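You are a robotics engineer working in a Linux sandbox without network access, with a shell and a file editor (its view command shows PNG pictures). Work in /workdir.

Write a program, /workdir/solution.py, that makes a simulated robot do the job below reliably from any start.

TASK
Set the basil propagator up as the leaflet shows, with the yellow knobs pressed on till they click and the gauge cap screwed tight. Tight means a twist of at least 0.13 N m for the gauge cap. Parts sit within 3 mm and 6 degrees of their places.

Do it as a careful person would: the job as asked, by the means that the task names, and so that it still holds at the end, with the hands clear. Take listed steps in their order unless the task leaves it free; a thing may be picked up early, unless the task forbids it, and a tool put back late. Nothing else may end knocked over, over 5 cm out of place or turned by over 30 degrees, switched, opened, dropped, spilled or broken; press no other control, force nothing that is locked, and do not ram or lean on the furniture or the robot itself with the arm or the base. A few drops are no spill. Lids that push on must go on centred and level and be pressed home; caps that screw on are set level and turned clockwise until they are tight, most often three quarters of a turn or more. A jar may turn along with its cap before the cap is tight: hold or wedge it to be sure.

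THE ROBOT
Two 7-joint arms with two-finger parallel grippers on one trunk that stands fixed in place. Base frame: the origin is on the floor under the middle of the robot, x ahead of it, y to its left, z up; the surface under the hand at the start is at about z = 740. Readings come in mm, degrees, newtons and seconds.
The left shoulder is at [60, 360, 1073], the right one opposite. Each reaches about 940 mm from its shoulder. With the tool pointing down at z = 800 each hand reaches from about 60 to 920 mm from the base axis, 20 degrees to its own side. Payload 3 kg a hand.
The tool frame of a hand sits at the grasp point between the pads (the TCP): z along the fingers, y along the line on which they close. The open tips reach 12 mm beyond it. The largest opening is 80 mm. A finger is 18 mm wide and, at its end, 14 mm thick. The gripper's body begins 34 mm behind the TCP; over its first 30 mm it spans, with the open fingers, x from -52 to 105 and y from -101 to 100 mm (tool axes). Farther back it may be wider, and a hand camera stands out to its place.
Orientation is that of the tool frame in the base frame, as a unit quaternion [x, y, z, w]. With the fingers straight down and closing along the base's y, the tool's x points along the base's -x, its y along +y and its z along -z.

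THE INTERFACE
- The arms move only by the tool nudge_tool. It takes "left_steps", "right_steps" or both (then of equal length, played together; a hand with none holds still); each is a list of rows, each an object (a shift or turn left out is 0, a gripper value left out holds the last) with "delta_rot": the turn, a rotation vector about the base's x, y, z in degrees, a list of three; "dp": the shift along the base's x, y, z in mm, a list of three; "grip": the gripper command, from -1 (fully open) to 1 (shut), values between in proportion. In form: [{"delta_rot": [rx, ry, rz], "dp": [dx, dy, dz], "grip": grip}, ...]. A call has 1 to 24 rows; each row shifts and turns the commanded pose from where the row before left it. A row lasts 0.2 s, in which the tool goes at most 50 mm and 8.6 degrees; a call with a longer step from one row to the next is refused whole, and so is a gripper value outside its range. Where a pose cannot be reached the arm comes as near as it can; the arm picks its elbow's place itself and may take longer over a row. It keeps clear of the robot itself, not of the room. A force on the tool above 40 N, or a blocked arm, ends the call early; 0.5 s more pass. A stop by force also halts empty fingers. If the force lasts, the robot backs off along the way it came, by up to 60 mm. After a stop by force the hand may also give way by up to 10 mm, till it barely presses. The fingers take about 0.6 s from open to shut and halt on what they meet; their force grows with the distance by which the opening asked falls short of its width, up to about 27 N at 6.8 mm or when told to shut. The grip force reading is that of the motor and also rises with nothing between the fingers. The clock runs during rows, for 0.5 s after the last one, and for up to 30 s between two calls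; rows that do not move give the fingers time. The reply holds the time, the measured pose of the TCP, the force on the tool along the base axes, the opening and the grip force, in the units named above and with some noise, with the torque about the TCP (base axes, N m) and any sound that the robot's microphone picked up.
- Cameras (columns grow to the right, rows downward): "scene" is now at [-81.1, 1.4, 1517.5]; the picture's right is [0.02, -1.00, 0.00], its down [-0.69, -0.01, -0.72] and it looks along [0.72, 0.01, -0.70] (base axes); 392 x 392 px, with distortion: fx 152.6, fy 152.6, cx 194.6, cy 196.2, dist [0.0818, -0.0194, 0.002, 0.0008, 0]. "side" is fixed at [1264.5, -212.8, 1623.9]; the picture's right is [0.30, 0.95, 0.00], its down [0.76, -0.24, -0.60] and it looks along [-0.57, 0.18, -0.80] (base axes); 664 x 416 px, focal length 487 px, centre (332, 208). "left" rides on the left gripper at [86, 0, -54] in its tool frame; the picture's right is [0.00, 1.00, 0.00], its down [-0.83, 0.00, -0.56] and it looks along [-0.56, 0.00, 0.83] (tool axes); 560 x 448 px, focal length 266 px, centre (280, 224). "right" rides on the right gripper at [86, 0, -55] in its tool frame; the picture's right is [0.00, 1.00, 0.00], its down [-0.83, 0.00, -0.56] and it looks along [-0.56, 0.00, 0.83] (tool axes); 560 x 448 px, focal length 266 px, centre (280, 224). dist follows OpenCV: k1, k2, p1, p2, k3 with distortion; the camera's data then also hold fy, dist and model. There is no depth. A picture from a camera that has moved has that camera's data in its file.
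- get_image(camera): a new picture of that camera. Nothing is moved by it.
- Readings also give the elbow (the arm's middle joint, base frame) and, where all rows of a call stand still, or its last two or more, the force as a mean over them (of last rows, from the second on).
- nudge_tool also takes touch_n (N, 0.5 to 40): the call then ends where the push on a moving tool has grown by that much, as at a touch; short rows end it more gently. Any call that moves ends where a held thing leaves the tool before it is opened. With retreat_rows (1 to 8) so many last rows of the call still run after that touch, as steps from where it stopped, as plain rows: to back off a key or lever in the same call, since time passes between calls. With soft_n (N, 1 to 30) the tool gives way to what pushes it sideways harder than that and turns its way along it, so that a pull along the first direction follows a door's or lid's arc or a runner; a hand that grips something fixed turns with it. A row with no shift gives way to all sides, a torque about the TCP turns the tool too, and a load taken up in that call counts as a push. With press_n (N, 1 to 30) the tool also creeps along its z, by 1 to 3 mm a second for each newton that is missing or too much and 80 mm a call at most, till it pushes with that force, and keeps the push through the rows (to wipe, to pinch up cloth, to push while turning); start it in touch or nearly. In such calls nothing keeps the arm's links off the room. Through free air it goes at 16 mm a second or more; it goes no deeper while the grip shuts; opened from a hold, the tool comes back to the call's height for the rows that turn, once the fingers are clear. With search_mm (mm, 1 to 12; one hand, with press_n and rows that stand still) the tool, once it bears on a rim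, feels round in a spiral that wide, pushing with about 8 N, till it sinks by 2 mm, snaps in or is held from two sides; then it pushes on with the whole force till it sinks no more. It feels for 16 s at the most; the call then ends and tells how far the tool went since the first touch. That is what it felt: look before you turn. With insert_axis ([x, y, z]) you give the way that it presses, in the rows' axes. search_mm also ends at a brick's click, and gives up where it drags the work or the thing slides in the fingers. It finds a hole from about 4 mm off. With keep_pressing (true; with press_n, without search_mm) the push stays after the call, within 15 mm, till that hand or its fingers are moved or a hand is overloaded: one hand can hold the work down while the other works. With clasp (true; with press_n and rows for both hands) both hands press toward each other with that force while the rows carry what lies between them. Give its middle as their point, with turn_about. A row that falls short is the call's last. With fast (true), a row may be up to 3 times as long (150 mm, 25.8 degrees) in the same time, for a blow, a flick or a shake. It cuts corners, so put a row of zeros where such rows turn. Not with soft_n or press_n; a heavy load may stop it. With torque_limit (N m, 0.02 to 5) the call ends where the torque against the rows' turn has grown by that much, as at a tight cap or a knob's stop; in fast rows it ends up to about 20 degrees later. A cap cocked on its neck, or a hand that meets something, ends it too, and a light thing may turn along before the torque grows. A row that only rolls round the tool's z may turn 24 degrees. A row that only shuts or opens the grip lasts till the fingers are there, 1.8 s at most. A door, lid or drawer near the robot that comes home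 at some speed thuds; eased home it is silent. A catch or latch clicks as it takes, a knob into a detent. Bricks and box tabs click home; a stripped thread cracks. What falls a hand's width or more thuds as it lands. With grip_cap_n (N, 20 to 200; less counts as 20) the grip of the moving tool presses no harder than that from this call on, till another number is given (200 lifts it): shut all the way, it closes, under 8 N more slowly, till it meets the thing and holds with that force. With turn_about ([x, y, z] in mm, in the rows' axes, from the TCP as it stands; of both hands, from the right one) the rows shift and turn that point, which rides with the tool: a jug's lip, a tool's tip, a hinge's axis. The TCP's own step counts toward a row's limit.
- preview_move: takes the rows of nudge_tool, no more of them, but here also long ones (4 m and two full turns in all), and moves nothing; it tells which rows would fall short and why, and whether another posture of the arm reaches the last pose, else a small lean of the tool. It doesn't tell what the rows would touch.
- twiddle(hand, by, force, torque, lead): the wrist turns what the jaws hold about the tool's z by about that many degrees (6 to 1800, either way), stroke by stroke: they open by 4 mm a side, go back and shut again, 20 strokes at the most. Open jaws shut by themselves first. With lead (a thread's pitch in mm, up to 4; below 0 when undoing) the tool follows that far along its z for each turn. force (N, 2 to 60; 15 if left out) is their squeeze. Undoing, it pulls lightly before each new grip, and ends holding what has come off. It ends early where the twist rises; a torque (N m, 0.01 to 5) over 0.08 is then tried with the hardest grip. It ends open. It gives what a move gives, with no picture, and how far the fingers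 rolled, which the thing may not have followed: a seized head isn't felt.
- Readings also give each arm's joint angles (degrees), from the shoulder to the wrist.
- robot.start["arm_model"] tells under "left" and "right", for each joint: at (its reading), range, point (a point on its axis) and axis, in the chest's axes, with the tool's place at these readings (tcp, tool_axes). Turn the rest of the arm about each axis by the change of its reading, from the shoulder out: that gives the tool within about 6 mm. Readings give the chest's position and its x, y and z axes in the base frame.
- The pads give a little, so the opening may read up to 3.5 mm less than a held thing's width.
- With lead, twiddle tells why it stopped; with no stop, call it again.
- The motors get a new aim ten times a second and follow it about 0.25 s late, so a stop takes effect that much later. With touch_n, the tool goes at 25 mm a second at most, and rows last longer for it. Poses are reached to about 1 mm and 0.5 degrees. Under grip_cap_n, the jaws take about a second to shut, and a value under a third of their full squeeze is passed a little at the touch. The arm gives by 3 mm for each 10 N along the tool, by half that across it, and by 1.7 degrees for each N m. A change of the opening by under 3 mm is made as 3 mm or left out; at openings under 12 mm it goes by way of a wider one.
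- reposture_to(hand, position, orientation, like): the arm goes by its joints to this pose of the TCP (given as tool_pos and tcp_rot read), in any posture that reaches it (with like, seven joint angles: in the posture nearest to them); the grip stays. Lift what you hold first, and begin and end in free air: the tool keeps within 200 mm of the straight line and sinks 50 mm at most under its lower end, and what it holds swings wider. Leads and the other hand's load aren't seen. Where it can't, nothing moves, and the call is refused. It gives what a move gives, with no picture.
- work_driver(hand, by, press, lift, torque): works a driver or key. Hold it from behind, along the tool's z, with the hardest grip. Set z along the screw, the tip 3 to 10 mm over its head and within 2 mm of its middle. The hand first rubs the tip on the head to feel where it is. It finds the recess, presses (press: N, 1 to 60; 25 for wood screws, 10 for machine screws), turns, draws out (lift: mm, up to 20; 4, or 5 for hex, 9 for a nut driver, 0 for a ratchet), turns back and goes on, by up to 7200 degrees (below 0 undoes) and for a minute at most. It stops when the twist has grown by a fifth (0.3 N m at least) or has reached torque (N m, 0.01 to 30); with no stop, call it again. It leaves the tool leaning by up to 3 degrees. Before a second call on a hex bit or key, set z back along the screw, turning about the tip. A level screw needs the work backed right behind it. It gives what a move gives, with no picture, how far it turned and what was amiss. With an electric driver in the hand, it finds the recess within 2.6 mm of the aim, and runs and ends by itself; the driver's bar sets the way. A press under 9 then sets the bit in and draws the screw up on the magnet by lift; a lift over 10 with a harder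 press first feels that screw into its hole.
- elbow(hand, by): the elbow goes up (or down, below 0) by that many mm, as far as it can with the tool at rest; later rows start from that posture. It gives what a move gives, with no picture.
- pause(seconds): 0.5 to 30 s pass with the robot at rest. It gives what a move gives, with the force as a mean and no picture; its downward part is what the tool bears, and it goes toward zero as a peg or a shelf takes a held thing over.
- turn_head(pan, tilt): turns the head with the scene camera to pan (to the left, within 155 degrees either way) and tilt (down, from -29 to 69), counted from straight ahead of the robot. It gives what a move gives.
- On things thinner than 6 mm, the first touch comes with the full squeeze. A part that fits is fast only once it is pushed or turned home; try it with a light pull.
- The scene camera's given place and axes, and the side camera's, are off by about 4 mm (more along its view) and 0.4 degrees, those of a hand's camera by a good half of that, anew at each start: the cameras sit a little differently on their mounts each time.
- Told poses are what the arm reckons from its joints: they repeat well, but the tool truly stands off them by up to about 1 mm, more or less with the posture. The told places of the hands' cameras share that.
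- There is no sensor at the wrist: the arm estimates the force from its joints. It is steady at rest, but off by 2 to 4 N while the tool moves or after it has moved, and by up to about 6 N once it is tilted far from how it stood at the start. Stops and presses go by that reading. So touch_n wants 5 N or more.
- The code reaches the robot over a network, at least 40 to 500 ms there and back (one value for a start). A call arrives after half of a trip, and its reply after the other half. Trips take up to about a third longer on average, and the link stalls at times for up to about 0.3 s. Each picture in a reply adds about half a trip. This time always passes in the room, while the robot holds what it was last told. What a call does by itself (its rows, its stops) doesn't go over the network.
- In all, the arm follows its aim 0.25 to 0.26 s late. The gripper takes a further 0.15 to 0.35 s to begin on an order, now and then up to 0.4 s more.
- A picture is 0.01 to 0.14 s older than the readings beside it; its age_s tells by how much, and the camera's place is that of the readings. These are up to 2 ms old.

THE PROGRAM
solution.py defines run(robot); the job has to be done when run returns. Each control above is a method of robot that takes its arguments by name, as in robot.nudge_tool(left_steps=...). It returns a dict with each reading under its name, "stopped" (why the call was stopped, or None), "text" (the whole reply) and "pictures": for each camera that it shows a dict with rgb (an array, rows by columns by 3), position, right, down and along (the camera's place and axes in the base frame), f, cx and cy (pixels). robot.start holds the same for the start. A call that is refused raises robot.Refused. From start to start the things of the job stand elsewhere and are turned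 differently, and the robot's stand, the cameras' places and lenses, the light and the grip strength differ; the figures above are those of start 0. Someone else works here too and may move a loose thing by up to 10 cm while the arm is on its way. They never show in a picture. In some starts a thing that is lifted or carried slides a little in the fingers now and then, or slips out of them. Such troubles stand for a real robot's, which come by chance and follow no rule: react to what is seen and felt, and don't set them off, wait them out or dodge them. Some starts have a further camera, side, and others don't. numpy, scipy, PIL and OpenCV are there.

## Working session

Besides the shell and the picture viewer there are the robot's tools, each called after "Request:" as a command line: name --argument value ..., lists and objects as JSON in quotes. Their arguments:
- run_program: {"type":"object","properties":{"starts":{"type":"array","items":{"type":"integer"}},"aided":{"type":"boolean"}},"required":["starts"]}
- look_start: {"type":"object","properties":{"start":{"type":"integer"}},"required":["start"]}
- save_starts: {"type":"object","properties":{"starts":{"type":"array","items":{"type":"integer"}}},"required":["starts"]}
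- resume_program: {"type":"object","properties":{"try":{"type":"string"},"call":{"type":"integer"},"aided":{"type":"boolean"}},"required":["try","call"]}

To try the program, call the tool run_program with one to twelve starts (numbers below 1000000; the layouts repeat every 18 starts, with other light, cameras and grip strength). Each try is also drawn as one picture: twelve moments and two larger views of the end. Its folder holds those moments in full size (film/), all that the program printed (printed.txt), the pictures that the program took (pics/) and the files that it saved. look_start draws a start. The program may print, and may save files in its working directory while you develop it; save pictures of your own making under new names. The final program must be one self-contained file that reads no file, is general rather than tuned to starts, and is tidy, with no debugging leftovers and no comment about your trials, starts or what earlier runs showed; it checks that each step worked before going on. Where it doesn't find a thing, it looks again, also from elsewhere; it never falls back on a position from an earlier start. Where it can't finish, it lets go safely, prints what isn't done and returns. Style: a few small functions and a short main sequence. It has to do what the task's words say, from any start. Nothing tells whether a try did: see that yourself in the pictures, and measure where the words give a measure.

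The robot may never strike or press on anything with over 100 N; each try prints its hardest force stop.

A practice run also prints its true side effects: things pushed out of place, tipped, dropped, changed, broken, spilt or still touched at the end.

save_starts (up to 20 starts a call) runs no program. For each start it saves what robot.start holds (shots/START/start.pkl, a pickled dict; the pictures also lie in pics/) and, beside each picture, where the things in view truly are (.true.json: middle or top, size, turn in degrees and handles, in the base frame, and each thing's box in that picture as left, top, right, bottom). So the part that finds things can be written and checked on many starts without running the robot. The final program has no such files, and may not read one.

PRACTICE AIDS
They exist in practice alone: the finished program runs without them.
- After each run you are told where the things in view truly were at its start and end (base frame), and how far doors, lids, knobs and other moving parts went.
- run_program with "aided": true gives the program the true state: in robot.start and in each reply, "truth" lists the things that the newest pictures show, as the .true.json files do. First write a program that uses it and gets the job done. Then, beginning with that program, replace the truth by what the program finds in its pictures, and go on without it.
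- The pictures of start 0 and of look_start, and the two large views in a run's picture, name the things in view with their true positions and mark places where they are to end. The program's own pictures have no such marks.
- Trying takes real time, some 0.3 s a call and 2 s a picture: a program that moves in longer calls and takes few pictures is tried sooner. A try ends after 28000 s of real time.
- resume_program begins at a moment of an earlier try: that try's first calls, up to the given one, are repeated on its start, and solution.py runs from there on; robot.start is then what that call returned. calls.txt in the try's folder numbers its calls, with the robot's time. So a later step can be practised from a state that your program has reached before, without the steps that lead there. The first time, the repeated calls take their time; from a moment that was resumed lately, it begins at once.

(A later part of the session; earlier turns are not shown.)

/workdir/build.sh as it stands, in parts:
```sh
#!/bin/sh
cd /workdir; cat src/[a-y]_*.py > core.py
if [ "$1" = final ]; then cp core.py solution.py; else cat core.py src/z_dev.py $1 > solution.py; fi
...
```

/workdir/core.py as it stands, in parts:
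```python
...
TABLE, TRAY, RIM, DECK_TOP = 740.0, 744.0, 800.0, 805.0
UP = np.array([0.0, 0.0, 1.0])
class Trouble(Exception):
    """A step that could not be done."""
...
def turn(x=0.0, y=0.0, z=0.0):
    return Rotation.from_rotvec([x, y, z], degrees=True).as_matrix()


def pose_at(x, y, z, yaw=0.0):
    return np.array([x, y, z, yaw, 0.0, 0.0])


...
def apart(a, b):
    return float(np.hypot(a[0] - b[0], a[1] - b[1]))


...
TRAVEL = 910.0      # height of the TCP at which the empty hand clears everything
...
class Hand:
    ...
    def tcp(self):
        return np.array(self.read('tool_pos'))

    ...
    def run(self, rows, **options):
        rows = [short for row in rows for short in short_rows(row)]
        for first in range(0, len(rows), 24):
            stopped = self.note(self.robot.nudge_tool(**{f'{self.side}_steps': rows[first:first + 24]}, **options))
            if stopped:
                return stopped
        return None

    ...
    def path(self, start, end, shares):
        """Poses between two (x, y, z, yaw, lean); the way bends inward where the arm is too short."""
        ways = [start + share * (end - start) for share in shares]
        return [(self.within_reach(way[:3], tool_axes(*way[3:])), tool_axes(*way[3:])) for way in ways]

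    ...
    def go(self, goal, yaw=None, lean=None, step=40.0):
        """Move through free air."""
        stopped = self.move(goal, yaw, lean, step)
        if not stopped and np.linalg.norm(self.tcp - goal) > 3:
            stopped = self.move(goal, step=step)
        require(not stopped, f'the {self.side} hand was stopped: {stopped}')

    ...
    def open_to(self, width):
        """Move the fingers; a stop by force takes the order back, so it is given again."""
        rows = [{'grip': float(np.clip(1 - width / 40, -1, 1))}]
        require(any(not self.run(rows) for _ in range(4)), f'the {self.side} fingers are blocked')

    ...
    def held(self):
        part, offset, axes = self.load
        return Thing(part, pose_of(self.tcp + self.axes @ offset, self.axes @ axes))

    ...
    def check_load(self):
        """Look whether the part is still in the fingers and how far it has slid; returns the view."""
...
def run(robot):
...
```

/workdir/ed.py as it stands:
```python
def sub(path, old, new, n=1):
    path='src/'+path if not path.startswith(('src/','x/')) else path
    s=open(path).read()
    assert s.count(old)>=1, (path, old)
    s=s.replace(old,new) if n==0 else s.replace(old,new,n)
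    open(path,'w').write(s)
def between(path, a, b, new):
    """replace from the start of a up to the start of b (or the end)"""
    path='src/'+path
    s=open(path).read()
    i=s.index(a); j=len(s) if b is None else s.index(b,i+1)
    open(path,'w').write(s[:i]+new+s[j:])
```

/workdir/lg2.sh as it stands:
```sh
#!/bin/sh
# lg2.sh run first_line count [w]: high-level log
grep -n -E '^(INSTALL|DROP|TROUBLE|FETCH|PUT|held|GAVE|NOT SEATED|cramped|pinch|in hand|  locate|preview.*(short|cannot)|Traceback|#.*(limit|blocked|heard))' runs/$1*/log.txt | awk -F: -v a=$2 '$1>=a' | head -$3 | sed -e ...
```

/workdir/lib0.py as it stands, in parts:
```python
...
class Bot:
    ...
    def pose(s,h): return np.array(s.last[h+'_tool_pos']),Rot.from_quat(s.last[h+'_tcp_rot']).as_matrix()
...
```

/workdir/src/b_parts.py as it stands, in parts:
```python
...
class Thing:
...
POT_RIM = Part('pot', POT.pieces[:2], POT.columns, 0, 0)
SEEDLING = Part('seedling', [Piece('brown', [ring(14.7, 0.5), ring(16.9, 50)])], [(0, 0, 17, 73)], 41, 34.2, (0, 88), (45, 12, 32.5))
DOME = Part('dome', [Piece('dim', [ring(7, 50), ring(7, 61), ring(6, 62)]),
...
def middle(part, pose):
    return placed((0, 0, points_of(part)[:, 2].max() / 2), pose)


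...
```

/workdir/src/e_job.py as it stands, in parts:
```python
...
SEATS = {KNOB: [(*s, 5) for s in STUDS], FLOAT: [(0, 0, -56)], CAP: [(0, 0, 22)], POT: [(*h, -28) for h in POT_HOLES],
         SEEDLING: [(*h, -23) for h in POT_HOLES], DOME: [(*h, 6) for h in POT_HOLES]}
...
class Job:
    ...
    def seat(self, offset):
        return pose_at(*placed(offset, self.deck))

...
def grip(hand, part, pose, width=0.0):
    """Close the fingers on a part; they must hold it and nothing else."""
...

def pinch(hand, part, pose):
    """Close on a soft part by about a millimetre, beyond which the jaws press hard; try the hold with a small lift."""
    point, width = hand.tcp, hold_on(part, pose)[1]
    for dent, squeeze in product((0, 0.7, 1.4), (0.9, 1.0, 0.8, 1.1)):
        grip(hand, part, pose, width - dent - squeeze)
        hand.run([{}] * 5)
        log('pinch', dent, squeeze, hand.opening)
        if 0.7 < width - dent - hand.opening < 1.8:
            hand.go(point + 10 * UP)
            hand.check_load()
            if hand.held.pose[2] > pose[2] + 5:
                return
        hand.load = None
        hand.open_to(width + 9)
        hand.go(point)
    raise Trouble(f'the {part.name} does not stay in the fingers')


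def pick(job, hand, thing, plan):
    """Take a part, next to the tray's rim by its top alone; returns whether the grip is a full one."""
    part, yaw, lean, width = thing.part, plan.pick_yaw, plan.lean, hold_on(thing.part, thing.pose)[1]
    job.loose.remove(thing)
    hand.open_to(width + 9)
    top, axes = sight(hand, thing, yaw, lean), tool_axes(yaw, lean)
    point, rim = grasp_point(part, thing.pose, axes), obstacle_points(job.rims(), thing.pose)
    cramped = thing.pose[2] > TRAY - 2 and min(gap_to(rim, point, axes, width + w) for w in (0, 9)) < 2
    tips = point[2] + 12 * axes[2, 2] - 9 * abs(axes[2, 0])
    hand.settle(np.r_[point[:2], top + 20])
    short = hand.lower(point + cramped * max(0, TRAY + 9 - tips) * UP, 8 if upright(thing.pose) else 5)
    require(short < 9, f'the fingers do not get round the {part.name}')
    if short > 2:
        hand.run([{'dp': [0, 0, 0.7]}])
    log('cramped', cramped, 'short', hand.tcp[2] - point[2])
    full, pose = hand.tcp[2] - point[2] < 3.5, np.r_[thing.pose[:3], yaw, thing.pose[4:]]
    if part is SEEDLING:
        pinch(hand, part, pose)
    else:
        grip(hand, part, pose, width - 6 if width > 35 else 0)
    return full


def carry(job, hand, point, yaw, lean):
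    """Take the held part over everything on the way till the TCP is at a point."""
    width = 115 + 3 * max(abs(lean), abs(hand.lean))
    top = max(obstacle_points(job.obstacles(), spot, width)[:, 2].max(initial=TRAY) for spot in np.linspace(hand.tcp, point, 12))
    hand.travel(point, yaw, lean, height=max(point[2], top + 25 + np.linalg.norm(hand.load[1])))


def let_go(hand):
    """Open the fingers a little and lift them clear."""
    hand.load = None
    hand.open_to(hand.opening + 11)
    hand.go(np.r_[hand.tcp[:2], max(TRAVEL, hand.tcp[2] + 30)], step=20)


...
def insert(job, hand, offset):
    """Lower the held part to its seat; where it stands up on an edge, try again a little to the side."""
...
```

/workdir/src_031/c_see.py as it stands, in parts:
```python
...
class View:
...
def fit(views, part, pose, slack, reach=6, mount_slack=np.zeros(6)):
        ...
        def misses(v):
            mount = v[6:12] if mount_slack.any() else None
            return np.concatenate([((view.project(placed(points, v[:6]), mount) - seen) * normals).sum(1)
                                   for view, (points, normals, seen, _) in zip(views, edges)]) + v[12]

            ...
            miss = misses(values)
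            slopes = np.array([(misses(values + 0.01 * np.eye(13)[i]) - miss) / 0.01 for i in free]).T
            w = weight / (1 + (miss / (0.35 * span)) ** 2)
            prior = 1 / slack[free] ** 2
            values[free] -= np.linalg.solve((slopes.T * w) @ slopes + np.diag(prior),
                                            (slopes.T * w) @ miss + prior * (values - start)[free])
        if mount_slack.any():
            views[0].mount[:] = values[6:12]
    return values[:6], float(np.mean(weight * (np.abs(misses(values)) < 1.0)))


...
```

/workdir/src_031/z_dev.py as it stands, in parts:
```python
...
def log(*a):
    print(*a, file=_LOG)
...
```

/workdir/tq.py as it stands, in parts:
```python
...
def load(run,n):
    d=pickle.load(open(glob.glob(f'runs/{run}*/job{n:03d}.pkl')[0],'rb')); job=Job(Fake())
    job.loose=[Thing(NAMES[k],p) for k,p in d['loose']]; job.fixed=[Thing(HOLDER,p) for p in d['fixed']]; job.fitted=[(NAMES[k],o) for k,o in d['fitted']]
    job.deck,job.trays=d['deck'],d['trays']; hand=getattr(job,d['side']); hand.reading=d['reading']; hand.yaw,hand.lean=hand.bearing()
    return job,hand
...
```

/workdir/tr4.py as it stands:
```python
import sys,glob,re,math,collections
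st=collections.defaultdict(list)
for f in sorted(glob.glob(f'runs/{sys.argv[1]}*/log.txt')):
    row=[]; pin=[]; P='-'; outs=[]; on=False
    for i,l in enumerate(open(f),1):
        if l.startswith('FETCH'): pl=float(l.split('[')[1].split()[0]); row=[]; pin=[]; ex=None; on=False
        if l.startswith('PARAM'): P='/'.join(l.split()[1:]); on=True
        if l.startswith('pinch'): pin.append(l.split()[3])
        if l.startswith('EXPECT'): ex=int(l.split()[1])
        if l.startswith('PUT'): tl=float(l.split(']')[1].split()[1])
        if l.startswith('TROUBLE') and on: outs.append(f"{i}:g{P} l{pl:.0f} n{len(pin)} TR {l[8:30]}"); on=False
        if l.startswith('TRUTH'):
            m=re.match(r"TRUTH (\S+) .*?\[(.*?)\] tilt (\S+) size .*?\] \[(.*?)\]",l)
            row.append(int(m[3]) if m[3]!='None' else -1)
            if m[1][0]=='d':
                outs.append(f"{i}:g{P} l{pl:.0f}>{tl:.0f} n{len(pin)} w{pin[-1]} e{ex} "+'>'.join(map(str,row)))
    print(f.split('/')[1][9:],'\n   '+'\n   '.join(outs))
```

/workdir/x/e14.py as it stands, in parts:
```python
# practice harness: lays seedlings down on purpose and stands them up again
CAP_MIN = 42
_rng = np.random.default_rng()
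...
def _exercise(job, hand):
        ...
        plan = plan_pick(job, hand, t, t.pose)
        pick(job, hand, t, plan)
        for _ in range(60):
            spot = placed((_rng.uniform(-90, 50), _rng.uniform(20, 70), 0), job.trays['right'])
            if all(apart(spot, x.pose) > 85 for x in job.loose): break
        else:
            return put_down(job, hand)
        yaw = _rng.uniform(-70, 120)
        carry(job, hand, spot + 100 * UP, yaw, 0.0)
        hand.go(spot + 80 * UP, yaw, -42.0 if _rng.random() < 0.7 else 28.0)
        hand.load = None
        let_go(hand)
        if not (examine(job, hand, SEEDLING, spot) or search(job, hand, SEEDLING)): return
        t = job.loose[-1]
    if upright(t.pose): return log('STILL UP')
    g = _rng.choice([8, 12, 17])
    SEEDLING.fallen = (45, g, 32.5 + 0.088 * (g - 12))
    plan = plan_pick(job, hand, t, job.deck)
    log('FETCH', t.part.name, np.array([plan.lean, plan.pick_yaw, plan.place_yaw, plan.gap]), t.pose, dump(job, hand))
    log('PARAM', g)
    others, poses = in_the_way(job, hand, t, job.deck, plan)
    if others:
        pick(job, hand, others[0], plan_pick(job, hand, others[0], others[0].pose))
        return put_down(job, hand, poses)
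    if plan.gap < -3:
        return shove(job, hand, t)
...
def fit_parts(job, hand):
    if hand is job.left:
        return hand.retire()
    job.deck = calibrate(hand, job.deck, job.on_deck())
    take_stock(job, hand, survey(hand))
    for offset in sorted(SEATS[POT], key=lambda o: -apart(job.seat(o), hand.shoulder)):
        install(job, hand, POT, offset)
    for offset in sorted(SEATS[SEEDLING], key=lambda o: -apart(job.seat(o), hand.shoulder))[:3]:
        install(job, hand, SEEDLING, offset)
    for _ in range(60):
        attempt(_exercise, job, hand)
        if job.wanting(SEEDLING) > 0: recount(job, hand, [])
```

```bash
cd /workdir; cat > /tmp/p3.py <<'EOF'
import sys; sys.path.insert(0,'/workdir')
from ed import *
sub('c_see.py',"""    return values[:6], float(np.mean(weight * (np.abs(misses(values)) < 1.0)))""","""    half_mm = 0.5 * views[0].picture['f'] / np.linalg.norm(middle(part, pose) - views[0].picture['position'])
    return values[:6], float(np.mean(weight * (np.abs(misses(values)) < max(1.0, half_mm))))""")
sub('b_parts.py',"(45, 12, 32.5))","(45, 17, 34.2))")
between('e_job.py',"def pinch","def pick(",'''def pinch(hand, part, pose):
    """Close on a soft part, tighter by tiny steps, till it comes along with a small lift.

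    The jaws press hard once they are asked for a millimetre less than its width."""
    point, too_wide = hand.tcp, []
    for width in part.width - np.r_[0.9, 1.0, np.arange(0.8, 3.3, 0.15)]:
        grip(hand, part, pose, width)
        hand.run([{}] * 5)
        log('pinch', round(width, 2), 0, hand.opening)
        if width - 0.9 < hand.opening < part.width - 0.7 and sum(w < hand.opening + 0.15 for w in too_wide) < 2:
            hand.go(point + 10 * UP)
            hand.check_load()
            if hand.held.pose[2] > pose[2] + 5:
                return
            too_wide.append(hand.opening)
        hand.load = None
        hand.open_to(part.width + 9)
        hand.go(point)
    raise Trouble(f'the {part.name} does not stay in the fingers')


''')
sub('x/e14.py',"""        carry(job, hand, spot + 100 * UP, yaw, 0.0)
        hand.go(spot + 80 * UP, yaw, -42.0 if _rng.random() < 0.7 else 28.0)
        hand.load = None
        let_go(hand)
""","""        carry(job, hand, spot + 140 * UP, yaw, -28.0)
        hand.load = None
        hand.run([{'dp': (turn(z=yaw)[:, 0] * 12 * s).tolist(), 'grip': -0.4} for s in (1, 1, -1, -1)] + [{}] * 3)
        hand.go(np.r_[hand.tcp[:2], TRAVEL], yaw, 0.0)
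        seen = [x for x in hand.robot.get_image(camera=hand.side).get('truth', []) if 'basil' in x['name'] and 'centre' in x and x['centre'][2] < 790]
        if seen and not seen[0].get('tilt'):
            job.loose.append(Thing(SEEDLING, pose_at(*seen[0]['centre'][:2], TRAY)))
            return log('STILL UP')
""")
sub('x/e14.py',"""    g = _rng.choice([8, 12, 17])
    SEEDLING.fallen = (45, g, 32.5 + 0.088 * (g - 12))
""","""    g = _rng.choice([12, 17, 22])
    SEEDLING.fallen = (45, g, 34.2)
""")
sub('x/e14.py',"CAP_MIN = 42","CAP_MIN = 36")
sub('x/e14.py',"    for offset in sorted(SEATS[SEEDLING], key=lambda o: -apart(job.seat(o), hand.shoulder))[:3]:","    for offset in sorted(SEATS[SEEDLING], key=lambda o: -apart(job.seat(o), hand.shoulder))[:3]:")
EOF
python3 /tmp/p3.py; ./build.sh x/e14.py; python3 - <<'EOF'
import pickle,glob
t=pickle.load(open(sorted(glob.glob('/workdir/runs/032_start272/t1*.pkl'))[5],'rb'))
print([x for x in t if 'basil' in x['name']][:2])
EOF
```

```text
[{'name': 'basil seedling', 'centre': [681.0, -100.0, 811.0], 'size': [34.0, 34.0, 73.0], 'yaw': -162.0, 'tilt': 0, 'foot_top_z': [775.0, 848.0]}, {'name': 'basil seedling', 'centre': [601.0, 5.0, 811.0], 'size': [34.0, 34.0, 73.0], 'yaw': -116.0, 'tilt': 0, 'foot_top_z': [775.0, 848.0]}]
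```

Request:
run_program --starts '[276,277,278,279,280,281,282,283]' --aided true

```text
start 276: the program ran to its end; ended at 2396 s after 1266 calls; force stops 0; side effects: none; picture: runs/033_start276/film.png
truly, at the start (base frame, mm): propagator tank middle [694.0, -96.0, 778.0], turned 29.0 degrees; planting deck middle [661.0, 198.0, 758.0], turned -92.0 degrees; level float middle [843.0, 242.0, 796.0], turned -92.0 degrees; seedling pot middle [620.0, -311.0, 766.0], turned -93.0 degrees; basil seedling middle [615.0, -393.0, 780.0], turned 177.0 degrees; clear dome middle [610.0, -478.0, 776.0], turned -93.0 degrees; seedling pot middle [698.0, -315.0, 766.0], turned -93.0 degrees; basil seedling middle [693.0, -397.0, 780.0], turned -148.0 degrees; clear dome middle [688.0, -482.0, 776.0], turned -93.0 degrees; seedling pot middle [776.0, -320.0, 766.0], turned -93.0 degrees; basil seedling middle [771.0, -402.0, 780.0], turned -113.0 degrees; clear dome middle [766.0, -487.0, 776.0], turned -93.0 degrees; seedling pot middle [854.0, -324.0, 766.0], turned -93.0 degrees; basil seedling middle [849.0, -406.0, 780.0], turned -78.0 degrees; clear dome middle [844.0, -491.0, 776.0], turned -93.0 degrees; locking knob middle [793.0, 240.0, 751.0], turned -168.0 degrees
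truly, at the end (base frame, mm): propagator tank middle [637.0, -89.0, 778.0], turned 90.0 degrees; planting deck middle [637.0, -90.0, 814.0], turned -90.0 degrees; level float middle [843.0, 242.0, 796.0], turned -92.0 degrees; seedling pot middle [678.0, -37.0, 794.0], turned -20.0 degrees; basil seedling middle [678.0, -36.0, 811.0], turned -152.0 degrees; clear dome middle [610.0, -478.0, 776.0], turned -93.0 degrees; seedling pot middle [596.0, -142.0, 794.0], turned -144.0 degrees; basil seedling middle [692.0, -321.0, 761.0], turned -158.0 degrees; clear dome middle [848.0, -317.0, 776.0], turned -79.0 degrees; seedling pot middle [595.0, -36.0, 794.0], turned -96.0 degrees; basil seedling middle [596.0, -36.0, 811.0], turned -79.0 degrees; clear dome middle [706.0, -446.0, 776.0], turned -90.0 degrees; seedling pot middle [678.0, -144.0, 794.0], turned -127.0 degrees; basil seedling middle [677.0, -143.0, 811.0], turned -56.0 degrees; clear dome middle [844.0, -491.0, 776.0], turned -93.0 degrees; locking knob middle [793.0, 240.0, 751.0], turned -168.0 degrees
CRASH TimeoutError: practice time is up

start 277: the program ran to its end; ended at 2331 s after 1278 calls; force stops 0; side effects: herb plug1 is still touched; picture: runs/033_start277/film.png
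truly, at the start (base frame, mm): propagator tank middle [716.0, 17.0, 778.0], turned -176.0 degrees; planting deck middle [670.0, 291.0, 758.0], turned -90.0 degrees; level float middle [850.0, 341.0, 796.0], turned -90.0 degrees; seedling pot middle [621.0, -201.0, 766.0], turned -95.0 degrees; basil seedling middle [614.0, -283.0, 780.0], turned 175.0 degrees; clear dome middle [607.0, -368.0, 776.0], turned -95.0 degrees; seedling pot middle [699.0, -208.0, 766.0], turned -95.0 degrees; basil seedling middle [692.0, -290.0, 780.0], turned -150.0 degrees; clear dome middle [685.0, -374.0, 776.0], turned -95.0 degrees; seedling pot middle [777.0, -214.0, 766.0], turned -95.0 degrees; basil seedling middle [770.0, -296.0, 780.0], turned -115.0 degrees; clear dome middle [762.0, -381.0, 776.0], turned -95.0 degrees; seedling pot middle [854.0, -221.0, 766.0], turned -95.0 degrees; basil seedling middle [847.0, -303.0, 780.0], turned -80.0 degrees; clear dome middle [840.0, -387.0, 776.0], turned -95.0 degrees; locking knob middle [882.0, 407.0, 751.0], turned 48.0 degrees
truly, at the end (base frame, mm): propagator tank middle [648.0, 9.0, 778.0], turned -90.0 degrees; planting deck middle [649.0, 9.0, 814.0], turned -89.0 degrees; level float middle [850.0, 342.0, 796.0], turned -90.0 degrees; seedling pot middle [691.0, 64.0, 794.0], turned -13.0 degrees; basil seedling middle [689.0, -45.0, 811.0], turned -156.0 degrees; clear dome middle [804.0, -211.0, 776.0], turned -92.0 degrees; seedling pot middle [690.0, -43.0, 794.0], turned -111.0 degrees; basil seedling middle [677.0, -314.0, 761.0], turned -138.0 degrees; clear dome middle [697.0, -395.0, 776.0], turned -99.0 degrees; seedling pot middle [609.0, -44.0, 794.0], turned -130.0 degrees; basil seedling middle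 [606.0, 63.0, 811.0], turned -82.0 degrees; clear dome middle [763.0, -381.0, 776.0], turned -95.0 degrees; seedling pot middle [607.0, 63.0, 794.0], turned -141.0 degrees; basil seedling middle [693.0, 64.0, 811.0], turned -45.0 degrees; clear dome middle [840.0, -387.0, 776.0], turned -95.0 degrees; locking knob middle [882.0, 408.0, 751.0], turned 48.0 degrees
Trouble: the dome is not where it was seen.
CRASH TimeoutError: practice time is up

start 278: the program ran to its end; ended at 2294 s after 1345 calls; force stops 0; side effects: herb plug3 is still touched; picture: runs/033_start278/film.png
truly, at the start (base frame, mm): propagator tank middle [672.0, -47.0, 778.0], turned -100.0 degrees; planting deck middle [679.0, 243.0, 758.0], turned -89.0 degrees; level float middle [859.0, 295.0, 796.0], turned -89.0 degrees; seedling pot middle [612.0, -275.0, 766.0], turned -91.0 degrees; basil seedling middle [610.0, -357.0, 780.0], turned 179.0 degrees; clear dome middle [608.0, -442.0, 776.0], turned -91.0 degrees; seedling pot middle [690.0, -277.0, 766.0], turned -91.0 degrees; basil seedling middle [688.0, -359.0, 780.0], turned -146.0 degrees; clear dome middle [686.0, -444.0, 776.0], turned -91.0 degrees; seedling pot middle [768.0, -279.0, 766.0], turned -91.0 degrees; basil seedling middle [766.0, -361.0, 780.0], turned -111.0 degrees; clear dome middle [764.0, -446.0, 776.0], turned -91.0 degrees; seedling pot middle [846.0, -281.0, 766.0], turned -91.0 degrees; basil seedling middle [844.0, -363.0, 780.0], turned -76.0 degrees; clear dome middle [842.0, -448.0, 776.0], turned -91.0 degrees; locking knob middle [813.0, 369.0, 751.0], turned -158.0 degrees
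truly, at the end (base frame, mm): propagator tank middle [646.0, -41.0, 778.0], turned -90.0 degrees; planting deck middle [645.0, -41.0, 814.0], turned -90.0 degrees; level float middle [859.0, 295.0, 796.0], turned -89.0 degrees; seedling pot middle [687.0, -94.0, 794.0], turned -46.0 degrees; basil seedling middle [687.0, -94.0, 811.0], turned -159.0 degrees; clear dome middle [605.0, -451.0, 776.0], turned -90.0 degrees; seedling pot middle [603.0, 13.0, 794.0], turned -105.0 degrees; basil seedling middle [686.0, 13.0, 811.0], turned -116.0 degrees; clear dome middle [840.0, -275.0, 776.0], turned -78.0 degrees; seedling pot middle [604.0, -94.0, 794.0], turned -142.0 degrees; basil seedling middle [604.0, 11.0, 811.0], turned -79.0 degrees; clear dome middle [764.0, -446.0, 776.0], turned -91.0 degrees; seedling pot middle [685.0, 13.0, 794.0], turned -106.0 degrees; basil seedling middle [684.0, -386.0, 771.0], turned -17.0 degrees; clear dome middle [841.0, -448.0, 776.0], turned -91.0 degrees; locking knob middle [813.0, 369.0, 751.0], turned -158.0 degrees
Trouble: the deck is not in the fingers.
CRASH TimeoutError: practice time is up

start 279: the program ran to its end; ended at 2415 s after 1253 calls; force stops 0; side effects: herb plug3 is still touched; picture: runs/033_start279/film.png
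truly, at the start (base frame, mm): propagator tank middle [761.0, -92.0, 778.0], turned -162.0 degrees; planting deck middle [653.0, 192.0, 758.0], turned -88.0 degrees; level float middle [831.0, 248.0, 796.0], turned -88.0 degrees; seedling pot middle [625.0, -309.0, 766.0], turned -94.0 degrees; basil seedling middle [620.0, -391.0, 780.0], turned 176.0 degrees; clear dome middle [615.0, -476.0, 776.0], turned -94.0 degrees; seedling pot middle [703.0, -314.0, 766.0], turned -94.0 degrees; basil seedling middle [698.0, -396.0, 780.0], turned -149.0 degrees; clear dome middle [692.0, -481.0, 776.0], turned -94.0 degrees; seedling pot middle [781.0, -319.0, 766.0], turned -94.0 degrees; basil seedling middle [776.0, -401.0, 780.0], turned -114.0 degrees; clear dome middle [770.0, -485.0, 776.0], turned -94.0 degrees; seedling pot middle [858.0, -324.0, 766.0], turned -94.0 degrees; basil seedling middle [853.0, -405.0, 780.0], turned -79.0 degrees; clear dome middle [848.0, -490.0, 776.0], turned -94.0 degrees; locking knob middle [908.0, 258.0, 747.0], turned 150.0 degrees
truly, at the end (base frame, mm): propagator tank middle [631.0, -91.0, 778.0], turned -90.0 degrees; planting deck middle [630.0, -92.0, 814.0], turned -90.0 degrees; level float middle [831.0, 248.0, 796.0], turned -88.0 degrees; seedling pot middle [672.0, -40.0, 794.0], turned -16.0 degrees; basil seedling middle [672.0, -146.0, 811.0], turned -161.0 degrees; clear dome middle [615.0, -476.0, 776.0], turned -94.0 degrees; seedling pot middle [672.0, -146.0, 794.0], turned -158.0 degrees; basil seedling middle [673.0, -39.0, 811.0], turned -118.0 degrees; clear dome middle [692.0, -481.0, 776.0], turned -94.0 degrees; seedling pot middle [590.0, -39.0, 794.0], turned -164.0 degrees; basil seedling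 middle [589.0, -40.0, 811.0], turned -79.0 degrees; clear dome middle [770.0, -485.0, 776.0], turned -94.0 degrees; seedling pot middle [590.0, -146.0, 794.0], turned -54.0 degrees; basil seedling middle [619.0, -342.0, 762.0], turned 40.0 degrees; clear dome middle [848.0, -490.0, 776.0], turned -94.0 degrees; locking knob middle [908.0, 258.0, 747.0], turned 150.0 degrees
Trouble: the pot is not where it was seen.
CRASH TimeoutError: practice time is up

start 280: the program ran to its end; ended at 2253 s after 1222 calls; force stops 0; side effects: herb plug2 is still touched; picture: runs/033_start280/film.png
truly, at the start (base frame, mm): propagator tank middle [766.0, 4.0, 778.0], turned -21.0 degrees; planting deck middle [656.0, 297.0, 758.0], turned -92.0 degrees; level float middle [837.0, 341.0, 796.0], turned -92.0 degrees; seedling pot middle [584.0, -217.0, 766.0], turned -90.0 degrees; basil seedling middle [584.0, -299.0, 780.0], turned 180.0 degrees; clear dome middle [583.0, -384.0, 776.0], turned -90.0 degrees; seedling pot middle [662.0, -217.0, 766.0], turned -90.0 degrees; basil seedling middle [662.0, -299.0, 780.0], turned -145.0 degrees; clear dome middle [661.0, -384.0, 776.0], turned -90.0 degrees; seedling pot middle [740.0, -217.0, 766.0], turned -90.0 degrees; basil seedling middle [740.0, -299.0, 780.0], turned -110.0 degrees; clear dome middle [739.0, -384.0, 776.0], turned -90.0 degrees; seedling pot middle [818.0, -217.0, 766.0], turned -90.0 degrees; basil seedling middle [818.0, -299.0, 780.0], turned -75.0 degrees; clear dome middle [817.0, -384.0, 776.0], turned -90.0 degrees; locking knob middle [783.0, 319.0, 751.0], turned -4.0 degrees
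truly, at the end (base frame, mm): propagator tank middle [612.0, 10.0, 778.0], turned 90.0 degrees; planting deck middle [611.0, 11.0, 814.0], turned -90.0 degrees; level float middle [837.0, 341.0, 796.0], turned -92.0 degrees; seedling pot middle [569.0, -41.0, 794.0], turned -164.0 degrees; basil seedling middle [653.0, -44.0, 811.0], turned -172.0 degrees; clear dome middle [586.0, -301.0, 776.0], turned -80.0 degrees; seedling pot middle [569.0, 64.0, 794.0], turned -166.0 degrees; basil seedling middle [568.0, 65.0, 811.0], turned -120.0 degrees; clear dome middle [661.0, -384.0, 776.0], turned -90.0 degrees; seedling pot middle [651.0, -44.0, 794.0], turned -112.0 degrees; basil seedling middle [764.0, -200.0, 773.0], turned 14.0 degrees; clear dome middle [739.0, -384.0, 776.0], turned -90.0 degrees; seedling pot middle [651.0, 63.0, 794.0], turned -100.0 degrees; basil seedling middle [650.0, 62.0, 811.0], turned -52.0 degrees; clear dome middle [817.0, -384.0, 776.0], turned -90.0 degrees; locking knob middle [783.0, 319.0, 751.0], turned -4.0 degrees
Trouble: the pot is not where it was seen.
CRASH TimeoutError: practice time is up

start 281: the program ran to its end; ended at 2497 s after 1405 calls; force stops 0; side effects: herb plug3 is still touched; picture: runs/033_start281/film.png
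truly, at the start (base frame, mm): propagator tank middle [809.0, -38.0, 778.0], turned -84.0 degrees; planting deck middle [661.0, 251.0, 758.0], turned -93.0 degrees; level float middle [843.0, 292.0, 796.0], turned -93.0 degrees; seedling pot middle [624.0, -266.0, 766.0], turned -84.0 degrees; basil seedling middle [632.0, -347.0, 780.0], turned -174.0 degrees; clear dome middle [641.0, -432.0, 776.0], turned -84.0 degrees; seedling pot middle [701.0, -258.0, 766.0], turned -84.0 degrees; basil seedling middle [710.0, -339.0, 780.0], turned -139.0 degrees; clear dome middle [718.0, -424.0, 776.0], turned -84.0 degrees; seedling pot middle [779.0, -250.0, 766.0], turned -84.0 degrees; basil seedling middle [787.0, -331.0, 780.0], turned -104.0 degrees; clear dome middle [796.0, -416.0, 776.0], turned -84.0 degrees; seedling pot middle [856.0, -242.0, 766.0], turned -84.0 degrees; basil seedling middle [865.0, -323.0, 780.0], turned -69.0 degrees; clear dome middle [873.0, -408.0, 776.0], turned -84.0 degrees; locking knob middle [786.0, 292.0, 751.0], turned 156.0 degrees
truly, at the end (base frame, mm): propagator tank middle [637.0, -33.0, 778.0], turned -90.0 degrees; planting deck middle [638.0, -32.0, 814.0], turned -90.0 degrees; level float middle [843.0, 292.0, 796.0], turned -93.0 degrees; seedling pot middle [678.0, 20.0, 794.0], turned -12.0 degrees; basil seedling middle [679.0, 20.0, 811.0], turned -143.0 degrees; clear dome middle [625.0, -261.0, 776.0], turned -77.0 degrees; seedling pot middle [678.0, -87.0, 794.0], turned -99.0 degrees; basil seedling middle [597.0, 20.0, 811.0], turned -105.0 degrees; clear dome middle [804.0, -244.0, 776.0], turned -80.0 degrees; seedling pot middle [596.0, 20.0, 794.0], turned -98.0 degrees; basil seedling middle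 [678.0, -85.0, 811.0], turned -83.0 degrees; clear dome middle [715.0, -253.0, 776.0], turned -81.0 degrees; seedling pot middle [597.0, -86.0, 794.0], turned -46.0 degrees; basil seedling middle [643.0, -440.0, 790.0], turned 174.0 degrees; clear dome middle [873.0, -408.0, 776.0], turned -84.0 degrees; locking knob middle [786.0, 292.0, 751.0], turned 156.0 degrees
CRASH TimeoutError: practice time is up

start 282: the program ran to its end; ended at 2387 s after 1387 calls; force stops 0; side effects: none; picture: runs/033_start282/film.png
truly, at the start (base frame, mm): propagator tank middle [838.0, -54.0, 778.0], turned -100.0 degrees; planting deck middle [659.0, 237.0, 758.0], turned -89.0 degrees; level float middle [838.0, 290.0, 796.0], turned -89.0 degrees; seedling pot middle [620.0, -258.0, 766.0], turned -92.0 degrees; basil seedling middle [617.0, -340.0, 780.0], turned 178.0 degrees; clear dome middle [615.0, -425.0, 776.0], turned -92.0 degrees; seedling pot middle [698.0, -261.0, 766.0], turned -92.0 degrees; basil seedling middle [695.0, -343.0, 780.0], turned -147.0 degrees; clear dome middle [693.0, -428.0, 776.0], turned -92.0 degrees; seedling pot middle [776.0, -263.0, 766.0], turned -92.0 degrees; basil seedling middle [773.0, -345.0, 780.0], turned -112.0 degrees; clear dome middle [771.0, -430.0, 776.0], turned -92.0 degrees; seedling pot middle [854.0, -266.0, 766.0], turned -92.0 degrees; basil seedling middle [851.0, -348.0, 780.0], turned -77.0 degrees; clear dome middle [849.0, -433.0, 776.0], turned -92.0 degrees; locking knob middle [910.0, 240.0, 747.0], turned -78.0 degrees
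truly, at the end (base frame, mm): propagator tank middle [635.0, -54.0, 778.0], turned -90.0 degrees; planting deck middle [635.0, -54.0, 814.0], turned -90.0 degrees; level float middle [838.0, 290.0, 796.0], turned -89.0 degrees; seedling pot middle [674.0, -1.0, 794.0], turned -12.0 degrees; basil seedling middle [675.0, -1.0, 811.0], turned -154.0 degrees; clear dome middle [619.0, -343.0, 776.0], turned -94.0 degrees; seedling pot middle [593.0, -1.0, 794.0], turned -167.0 degrees; basil seedling middle [675.0, -107.0, 811.0], turned -125.0 degrees; clear dome middle [705.0, -439.0, 776.0], turned -90.0 degrees; seedling pot middle [675.0, -107.0, 794.0], turned -157.0 degrees; basil seedling middle [592.0, -1.0, 811.0], turned -79.0 degrees; clear dome middle [693.0, -381.0, 776.0], turned -90.0 degrees; seedling pot middle [593.0, -107.0, 794.0], turned -107.0 degrees; basil seedling middle [727.0, -248.0, 761.0], turned 165.0 degrees; clear dome middle [849.0, -433.0, 776.0], turned -92.0 degrees; locking knob middle [910.0, 240.0, 747.0], turned -78.0 degrees
Trouble: the dome is not where it was seen.
CRASH TimeoutError: practice time is up

start 283: the program ran to its end; ended at 2312 s after 1396 calls; force stops 0; side effects: herb plug2 is still touched; picture: runs/033_start283/film.png
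truly, at the start (base frame, mm): propagator tank middle [785.0, -23.0, 778.0], turned 174.0 degrees; planting deck middle [648.0, 234.0, 758.0], turned -89.0 degrees; level float middle [827.0, 288.0, 796.0], turned -89.0 degrees; seedling pot middle [619.0, -253.0, 766.0], turned -97.0 degrees; basil seedling middle [609.0, -335.0, 780.0], turned 173.0 degrees; clear dome middle [599.0, -419.0, 776.0], turned -97.0 degrees; seedling pot middle [696.0, -263.0, 766.0], turned -97.0 degrees; basil seedling middle [686.0, -344.0, 780.0], turned -152.0 degrees; clear dome middle [676.0, -428.0, 776.0], turned -97.0 degrees; seedling pot middle [774.0, -272.0, 766.0], turned -97.0 degrees; basil seedling middle [764.0, -353.0, 780.0], turned -117.0 degrees; clear dome middle [754.0, -438.0, 776.0], turned -97.0 degrees; seedling pot middle [851.0, -281.0, 766.0], turned -97.0 degrees; basil seedling middle [841.0, -363.0, 780.0], turned -82.0 degrees; clear dome middle [831.0, -447.0, 776.0], turned -97.0 degrees; locking knob middle [892.0, 260.0, 747.0], turned 36.0 degrees
truly, at the end (base frame, mm): propagator tank middle [628.0, -50.0, 778.0], turned -90.0 degrees; planting deck middle [627.0, -49.0, 814.0], turned -90.0 degrees; level float middle [827.0, 288.0, 796.0], turned -89.0 degrees; seedling pot middle [669.0, -101.0, 794.0], turned -45.0 degrees; basil seedling middle [670.0, -101.0, 811.0], turned -167.0 degrees; clear dome middle [599.0, -419.0, 776.0], turned -97.0 degrees; seedling pot middle [586.0, -103.0, 794.0], turned -139.0 degrees; basil seedling middle [586.0, 5.0, 811.0], turned -118.0 degrees; clear dome middle [621.0, -248.0, 776.0], turned -90.0 degrees; seedling pot middle [586.0, 4.0, 794.0], turned -110.0 degrees; basil seedling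 middle [792.0, -275.0, 857.0], turned 145.0 degrees; clear dome middle [754.0, -438.0, 776.0], turned -97.0 degrees; seedling pot middle [668.0, 5.0, 794.0], turned -102.0 degrees; basil seedling middle [669.0, 6.0, 811.0], turned -51.0 degrees; clear dome middle [831.0, -447.0, 776.0], turned -97.0 degrees; locking knob middle [892.0, 260.0, 747.0], turned 36.0 degrees
Trouble: the tank is not where it was seen.
CRASH TimeoutError: practice time is up
```

```bash
cd /workdir; python3 tr4.py 033; grep -c 'STILL UP' runs/033*/log.txt | tr '\n' ' '; grep -E 'left the tool' runs/033_start2*/log.txt | awk '{for(i=1;i<=NF;i++) if($i=="w") printf "%s:%s ", substr($1,15,3), $(i+1)}'
```

```text
276 
   688:g22 l0>0 n4 w33.0 e89 87>87>87>87
   761:g17 l25>-53 n4 w33.4 e8 87>9>7>0
   883:g12 l0>0 n5 w33.0 e88 87>87>87>87
   937:g17 l25>-53 n1 w33.2 e9 87>9>7>0
   1118:g12 l20>-55 n7 w33.0 e12 87>12>7>0
   1285:g17 l15>-57 n7 w32.8 e14 87>14>14>0
   1490:g22 l-10>-10 n7 w32.6 e88 87>87>87>87
   1563:g22 l20>-58 n4 w33.4 e9 87>9>7>0
277 
   648:g22 l25>-59 n1 w33.3 e4 81>3>2>0
   769:g17 l20>-55 n3 w33.3 e11 82>6>4>0
   876:g17 l5>-1 n1 w33.3 e87 78>83>87>87
   931:g17 l25>-53 n1 w33.0 e9 87>9>7>0
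   1026:g22 l-5>-2 n1 w33.3 e90 87>90>89>87
   1093:g12 l25>-50 n3 w33.3 e12 86>10>8>0
   1217:g12 l0>0 n6 w33.0 e88 87>87>87>87
   1272:g12 l20>-52 n1 w33.0 e15 71>10>10>0
   1333:g17 l0 n0 TR the dome is not where 
   1379:g22 l25>-59 n1 w33.3 e4 82>2>0>0
   1480:g12 l25>-50 n1 w33.3 e14 73>87>87>87
   1572:g17 l25>-56 n6 w33.3 e6 87>6>2>0
278 
   761:g17 l-5>-2 n4 w33.0 e89 87>87>87>87
   896:g17 l-5>-5 n5 w32.7 e88 87>87>87>87
   954:g22 l25>-59 n1 w33.0 e2 82>2>0>0
   1091:g22 l20>-58 n1 w33.3 e8 78>0>0>0
   1289:g17 l-35>-35 n6 w33.0 e89 75>75>87>87
   1346:g12 l25>-50 n1 w33.0 e12 78>3>2>0
   1439:g17 l10>13 n1 w33.3 e89 85>88>88>87
   1493:g17 l25>-53 n1 w33.3 e8 81>3>0>0
   1693:g17 l20>-55 n3 w33.3 e12 79>4>0>0
279 
   776:g12 l-5>-2 n5 w32.8 e90 87>90>90>87
   830:g17 l20>-55 n1 w33.2 e11 87>12>11>0
   1052:g17 l-25>-25 n6 w33.2 e89 87>87>87>87
   1113:g22 l25>-59 n2 w32.8 e2 87>3>0>0
   1316:g17 l10>10 n4 w33.2 e88 87>87>87>87
   1406:g12 l25>-53 n7 w32.8 e9 87>9>7>0
   1566:g12 l-5>-2 n1 w33.2 e89 87>90>90>87
   1626:g17 l20>-55 n2 w33.2 e10 87>12>11>0
280 
   675:g12 l0>0 n1 w33.4 e87 87>87>87>87
   747:g22 l25>-59 n4 w33.4 e2 87>3>0>0
   849:g22 l-5>-2 n2 w33.2 e90 87>90>90>87
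   937:g17 l25>-53 n6 w33.0 e9 87>8>5>0
   1066:g12 l-5>-2 n1 w33.4 e89 87>90>88>87
   1120:g17 l25>-53 n1 w33.4 e8 87>9>6>0
   1247:g17 l15>-57 n2 w33.2 e14 87>15>14>0
   1401:g22 l20>-58 n2 w33.1 e9 87>8>7>0
   1581:g22 l-15>-12 n4 w33.4 e87 87>84>87>87
281 
   597:g12 l25>-50 n1 w33.4 e12 76>1>1>0
   914:g12 l25>-50 n4 w33.2 e11 87>12>8>0
282 
   727:g17 l-10>-13 n4 w33.2 e89 87>90>90>87
   782:g22 l20>-58 n1 w33.2 e9 80>2>2>0
   918:g12 l-5>-2 n1 w33.2 e88 87>89>89>87
   979:g12 l25>-50 n2 w33.2 e12 87>12>7>0
   1045:g22 l-5 n0 TR the dome is not where 
   1091:g17 l25>-53 n1 w33.2 e9 87>9>8>0
   1229:g12 l-20>-26 n2 w33.2 e87 73>79>79>79
   1345:g22 l0>-15 n7 w32.9 e88 68>83>87>87
   1425:g17 l25>-53 n5 w32.9 e8 77>1>0>0
   1562:g22 l0>0 n8 w32.9 e87 87>87>87>87
   1617:g12 l20>-52 n1 w33.2 e14 87>15>13>0
   1719:g17 l-15>-54 n1 w33.2 e6 37>3>0>0
283 
   744:g17 l10>10 n6 w32.8 e87 87>87>87>87
   824:g12 l25>-50 n5 w33.2 e11 87>12>10>0
   1007:g12 l-5>-2 n5 w32.9 e90 87>90>90>87
   1062:g17 l25>-53 n1 w33.0 e8 71>8>3>0
   1177:g22 l-5>1 n4 w33.0 e89 82>88>88>87
   1268:g17 l25>-53 n7 w32.8 e8 88>9>7>0
   1411:g12 l-20>-20 n4 w33.2 e88 87>87>87>87
   1496:g22 l20>-55 n6 w33.0 e12 88>12>10>0
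   1615:g12 l-20>-20 n5 w33.2 e87 87>87>87>87
   1706:g12 l25>-50 n7 w33.0 e13 87>13>9>0
runs/033_start276/log.txt:1 runs/033_start277/log.txt:0 runs/033_start278/log.txt:1 runs/033_start279/log.txt:6 runs/033_start280/log.txt:2 runs/033_start281/log.txt:1 runs/033_start282/log.txt:1 runs/033_start283/log.txt:8 278:0.0 281:32.2 
```

```bash
cd /workdir; ./lg2.sh 033_start281 900 400 135 | grep -v -E 'in hand|^[0-9]+:(held|pinch|cramped|preview)' | head -60; grep -c SHOVE runs/033*/log.txt | tr '\n' ' '
```

```text
900:PUT 30.4 [645.8 -435.5 771.6] 62.18 -50.0 [643.4 -440.2 744.]
926: locate seedling v[113, 114, 115, 116] floor 744.0 [647.5 -435.4 744.2 0. -0.2 -0.1] 0.9 tilt 0 low 744.6
954:PUT 38.8 [643.4 -440.2 796.7] 2.18 0.0 [643.4 -440.2 744.]
971: locate seedling v[120, 121, 122, 123] floor 744.0 [643.5 -441. 744. 0. -0.2 -0.2] 0.89 tilt 0 low 744.4
997:PUT 39.0 [643.3 -440.2 796.] -17.81 0.0 [643.4 -440.2 744.]
1014: locate seedling v[127, 128, 129, 130] floor 744.0 [643.4 -441.1 744.2 0. -0.2 -0.2] 0.9 tilt 0 low 744.6
1043:PUT 38.8 [643.8 -439.7 796.8] -17.81 0.0 [643.4 -440.2 744.]
1060: locate seedling v[134, 135, 136, 137] floor 744.0 [643.8 -440.9 744.2 0. 0. -0.2] 0.9 tilt 0 low 744.7
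1086:PUT 38.9 [643.6 -440.1 797.3] -17.81 0.0 [643.4 -440.2 744.]
1103: locate seedling v[141, 142, 143, 144] floor 744.0 [643. -440.9 744.1 0. -0.1 -0.1] 0.89 tilt 0 low 744.6
1153:PUT 39.0 [644.5 -440. 796.5] -17.81 0.0 [643.4 -440.2 744.]
1170: locate seedling v[148, 149, 150, 151] floor 744.0 [643.6 -439.4 744.3 0. -0.2 -0.1] 0.9 tilt 0 low 744.7
1196:PUT 38.8 [643.4 -439.8 797.1] 2.18 0.0 [643.4 -440.2 744.]
1213: locate seedling v[155, 156, 157, 158] floor 744.0 [643.5 -440.5 744.1 0. -0.2 -0.2] 0.9 tilt 0 low 744.5
1239:PUT 38.9 [643.5 -440.3 796.8] -17.81 0.0 [643.4 -440.2 744.]
1256: locate seedling v[162, 163, 164, 165] floor 744.0 [643.6 -441.8 744.1 0. -0.1 -0.2] 0.9 tilt 0 low 744.6
1306:PUT 38.8 [643.9 -439.9 797.1] -17.81 0.0 [643.4 -440.2 744.]
1323: locate seedling v[169, 170, 171, 172] floor 744.0 [644.6 -439.4 744.2 0. -0.2 -0.2] 0.89 tilt 0 low 744.6
1349:PUT 38.9 [644. -440.5 795.7] 2.18 0.0 [643.4 -440.2 744.]
1366: locate seedling v[176, 177, 178, 179] floor 744.0 [644.1 -441. 744.2 0. -0.2 -0.2] 0.9 tilt 0 low 744.7
1393:PUT 39.0 [643. -440.3 797.1] -17.81 0.0 [643.4 -440.2 744.]
1410: locate seedling v[183, 184, 185, 186] floor 744.0 [643.5 -440.8 744.2 0. -0.1 -0.3] 0.9 tilt 0 low 744.6
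1438:PUT 39.0 [643.3 -440.2 797.3] -17.81 0.0 [643.4 -440.2 744.]
1455: locate seedling v[190, 191, 192, 193] floor 744.0 [643.6 -440.2 744. 0. 0. -0.1] 0.89 tilt 0 low 744.5
1483:PUT 38.8 [644.2 -440.2 797.2] -17.81 0.0 [643.4 -440.2 744.]
1500: locate seedling v[197, 198, 199, 200] floor 744.0 [643.7 -440.9 744.2 0. -0. -0.3] 0.87 tilt 0 low 744.7
1530:PUT 38.9 [643.5 -440.1 796.5] -17.81 0.0 [643.4 -440.2 744.]
1547: locate seedling v[204, 205, 206, 207] floor 744.0 [644.4 -440.4 744.1 0. -0.2 -0.2] 0.85 tilt 0 low 744.5
1573:PUT 38.9 [643.5 -439.5 796.2] -17.81 0.0 [643.4 -440.2 744.]
1590: locate seedling v[211, 212, 213, 214] floor 744.0 [644.5 -440.6 744.1 0. -0.1 -0.2] 0.87 tilt 0 low 744.5
1631:PUT 39.0 [643.3 -439.7 797.] -17.81 0.0 [643.4 -440.2 744.]
1648: locate seedling v[218, 219, 220, 221] floor 744.0 [642.9 -440.1 744.6 0. -0.1 -0.2] 0.87 tilt 0 low 745.1
1692:PUT 38.7 [643.7 -440.1 796.8] -17.81 0.0 [643.4 -440.2 744.]
1709: locate seedling v[225, 226, 227, 228] floor 744.0 [643.9 -439.9 744.3 0. -0.2 -0.2] 0.87 tilt 0 low 744.7
1735:PUT 38.8 [643.1 -440.2 797.] 2.18 0.0 [643.4 -440.2 744.]
1752: locate seedling v[232, 233, 234, 235] floor 744.0 [643.1 -441.1 744.3 0. -0.1 -0.2] 0.86 tilt 0 low 744.7
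1778:PUT 38.7 [643.5 -440.4 796.7] -17.81 0.0 [643.4 -440.2 744.]
1795: locate seedling v[239, 240, 241, 242] floor 744.0 [642.3 -441. 744.5 0. -0.1 -0.2] 0.88 tilt 0 low 744.9
1821:PUT 38.8 [642.8 -440.2 797.] -17.81 0.0 [643.4 -440.2 744.]
1838: locate seedling v[246, 247, 248, 249] floor 744.0 [643.6 -440.9 744.1 0. -0.3 -0.2] 0.88 tilt 0 low 744.5
1876:PUT 38.9 [643.4 -439.7 796.8] -17.81 0.0 [643.4 -440.2 744.]
1877:Traceback (most recent call last):
runs/033_start276/log.txt:0 runs/033_start277/log.txt:0 runs/033_start278/log.txt:0 runs/033_start279/log.txt:0 runs/033_start280/log.txt:0 runs/033_start281/log.txt:0 runs/033_start282/log.txt:0 runs/033_start283/log.txt:0 
```

```bash
cd /workdir; python3 - <<'EOF'
from ed import *
sub('b_parts.py',"(45, 17, 34.2))","(45, 20, 34.2))")
EOF
cp -r src src_034; ./build.sh; cat st.py; cat ev.py | head -40
```

```text
import sys,glob,re
# per run: slides, troubles, force stops
for f in sorted(sum((glob.glob(f'runs/{a}*/log.txt') for a in sys.argv[1:]),[])):
    print('==',f.split('/')[1]); cur='deck'; n=0
    for l in open(f):
        if l.startswith('INSTALL'): cur=l.split()[1]; n+=1
        if l.startswith('in hand'):
            v=[float(x) for x in re.findall(r'-?\d+\.?\d*(?:e-?\d+)?',l)]
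            if max(map(abs,v[:3]))>2.6 or v[-1]<0.45: print('  ',n,cur,re.sub(' +',' ',l.strip()))
        if re.match(r'TROUBLE|NOT SEATED \[|push on top|Traceback',l): print('  ',n,cur,l.strip()[:150])
        if l.startswith('#') and re.search('passed its limit|blocked',l): print('  ',n,cur,l.strip()[:330])
import sys,glob,re
# ev.py RUN part [max lines per event]: condensed story of every install with a trouble
run,part=sys.argv[1:3]; cap=int(sys.argv[3]) if len(sys.argv)>3 else 12
def short(l):
    l=re.sub(r'-?\d+\.\d*(e-?\d+)?',lambda m:(f'{float(m.group()):.0f}' if abs(float(m.group()))>=3 else f'{float(m.group()):.2g}'),l)
    return re.sub(r' +',' ',l).replace('[ ','[').replace(' ]',']').strip()
for f in sorted(glob.glob(f'runs/{run}*/log.txt')):
    ev=[]; cur=None
    for i,l in enumerate(open(f),1):
        if l.startswith('INSTALL'): cur=[l.split('(')[0][8:].strip(),i,[]]; ev.append(cur)
        if cur is None: continue
        if l.startswith('FETCH'):
            m=re.match(r'FETCH (.*?) \[(.*?)\] \[(.*?)\]',l); p=[float(x) for x in m[3].split()]; q=[float(x) for x in m[2].split()]
            import math
            cur[2].append(f'F({"" if m[1]==cur[0] else m[1]+" "}{p[0]:.0f},{p[1]:.0f} t{math.hypot(p[4],p[5]):.0f} l{q[0]:.0f} y{q[1]:.0f} g{q[3]:.0f})@{i}')
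        elif l.startswith('PUT'):
            v=[float(x) for x in re.findall(r'-?\d+\.?\d*',l)]; cur[2].append(f'P(m{v[0]:.0f} {v[1]:.0f},{v[2]:.0f} y{v[4]:.0f} l{v[5]:.0f})')
        elif l.startswith('TROUBLE'): cur[2].append('T:'+' '.join(l.split()[1:-1]).replace('the '+cur[0],'').replace('dropped on purpose','DROP').strip())
        elif l.startswith('GAVE'): cur[2].append('GAVE UP')
        elif l.startswith('Traceback'): cur[2].append('CRASH')
        elif l.startswith('#') and re.search('passed its limit|blocked',l): cur[2].append('FORCE')
    for name,i,e in ev:
        if (part=='all' or name==part) and len(e)>1:
            print(f.split('/')[1][4:].replace('start',''),name,' '.join(e[:cap]), f'..+{len(e)-cap} {e[-1]}' if len(e)>cap else '')
```

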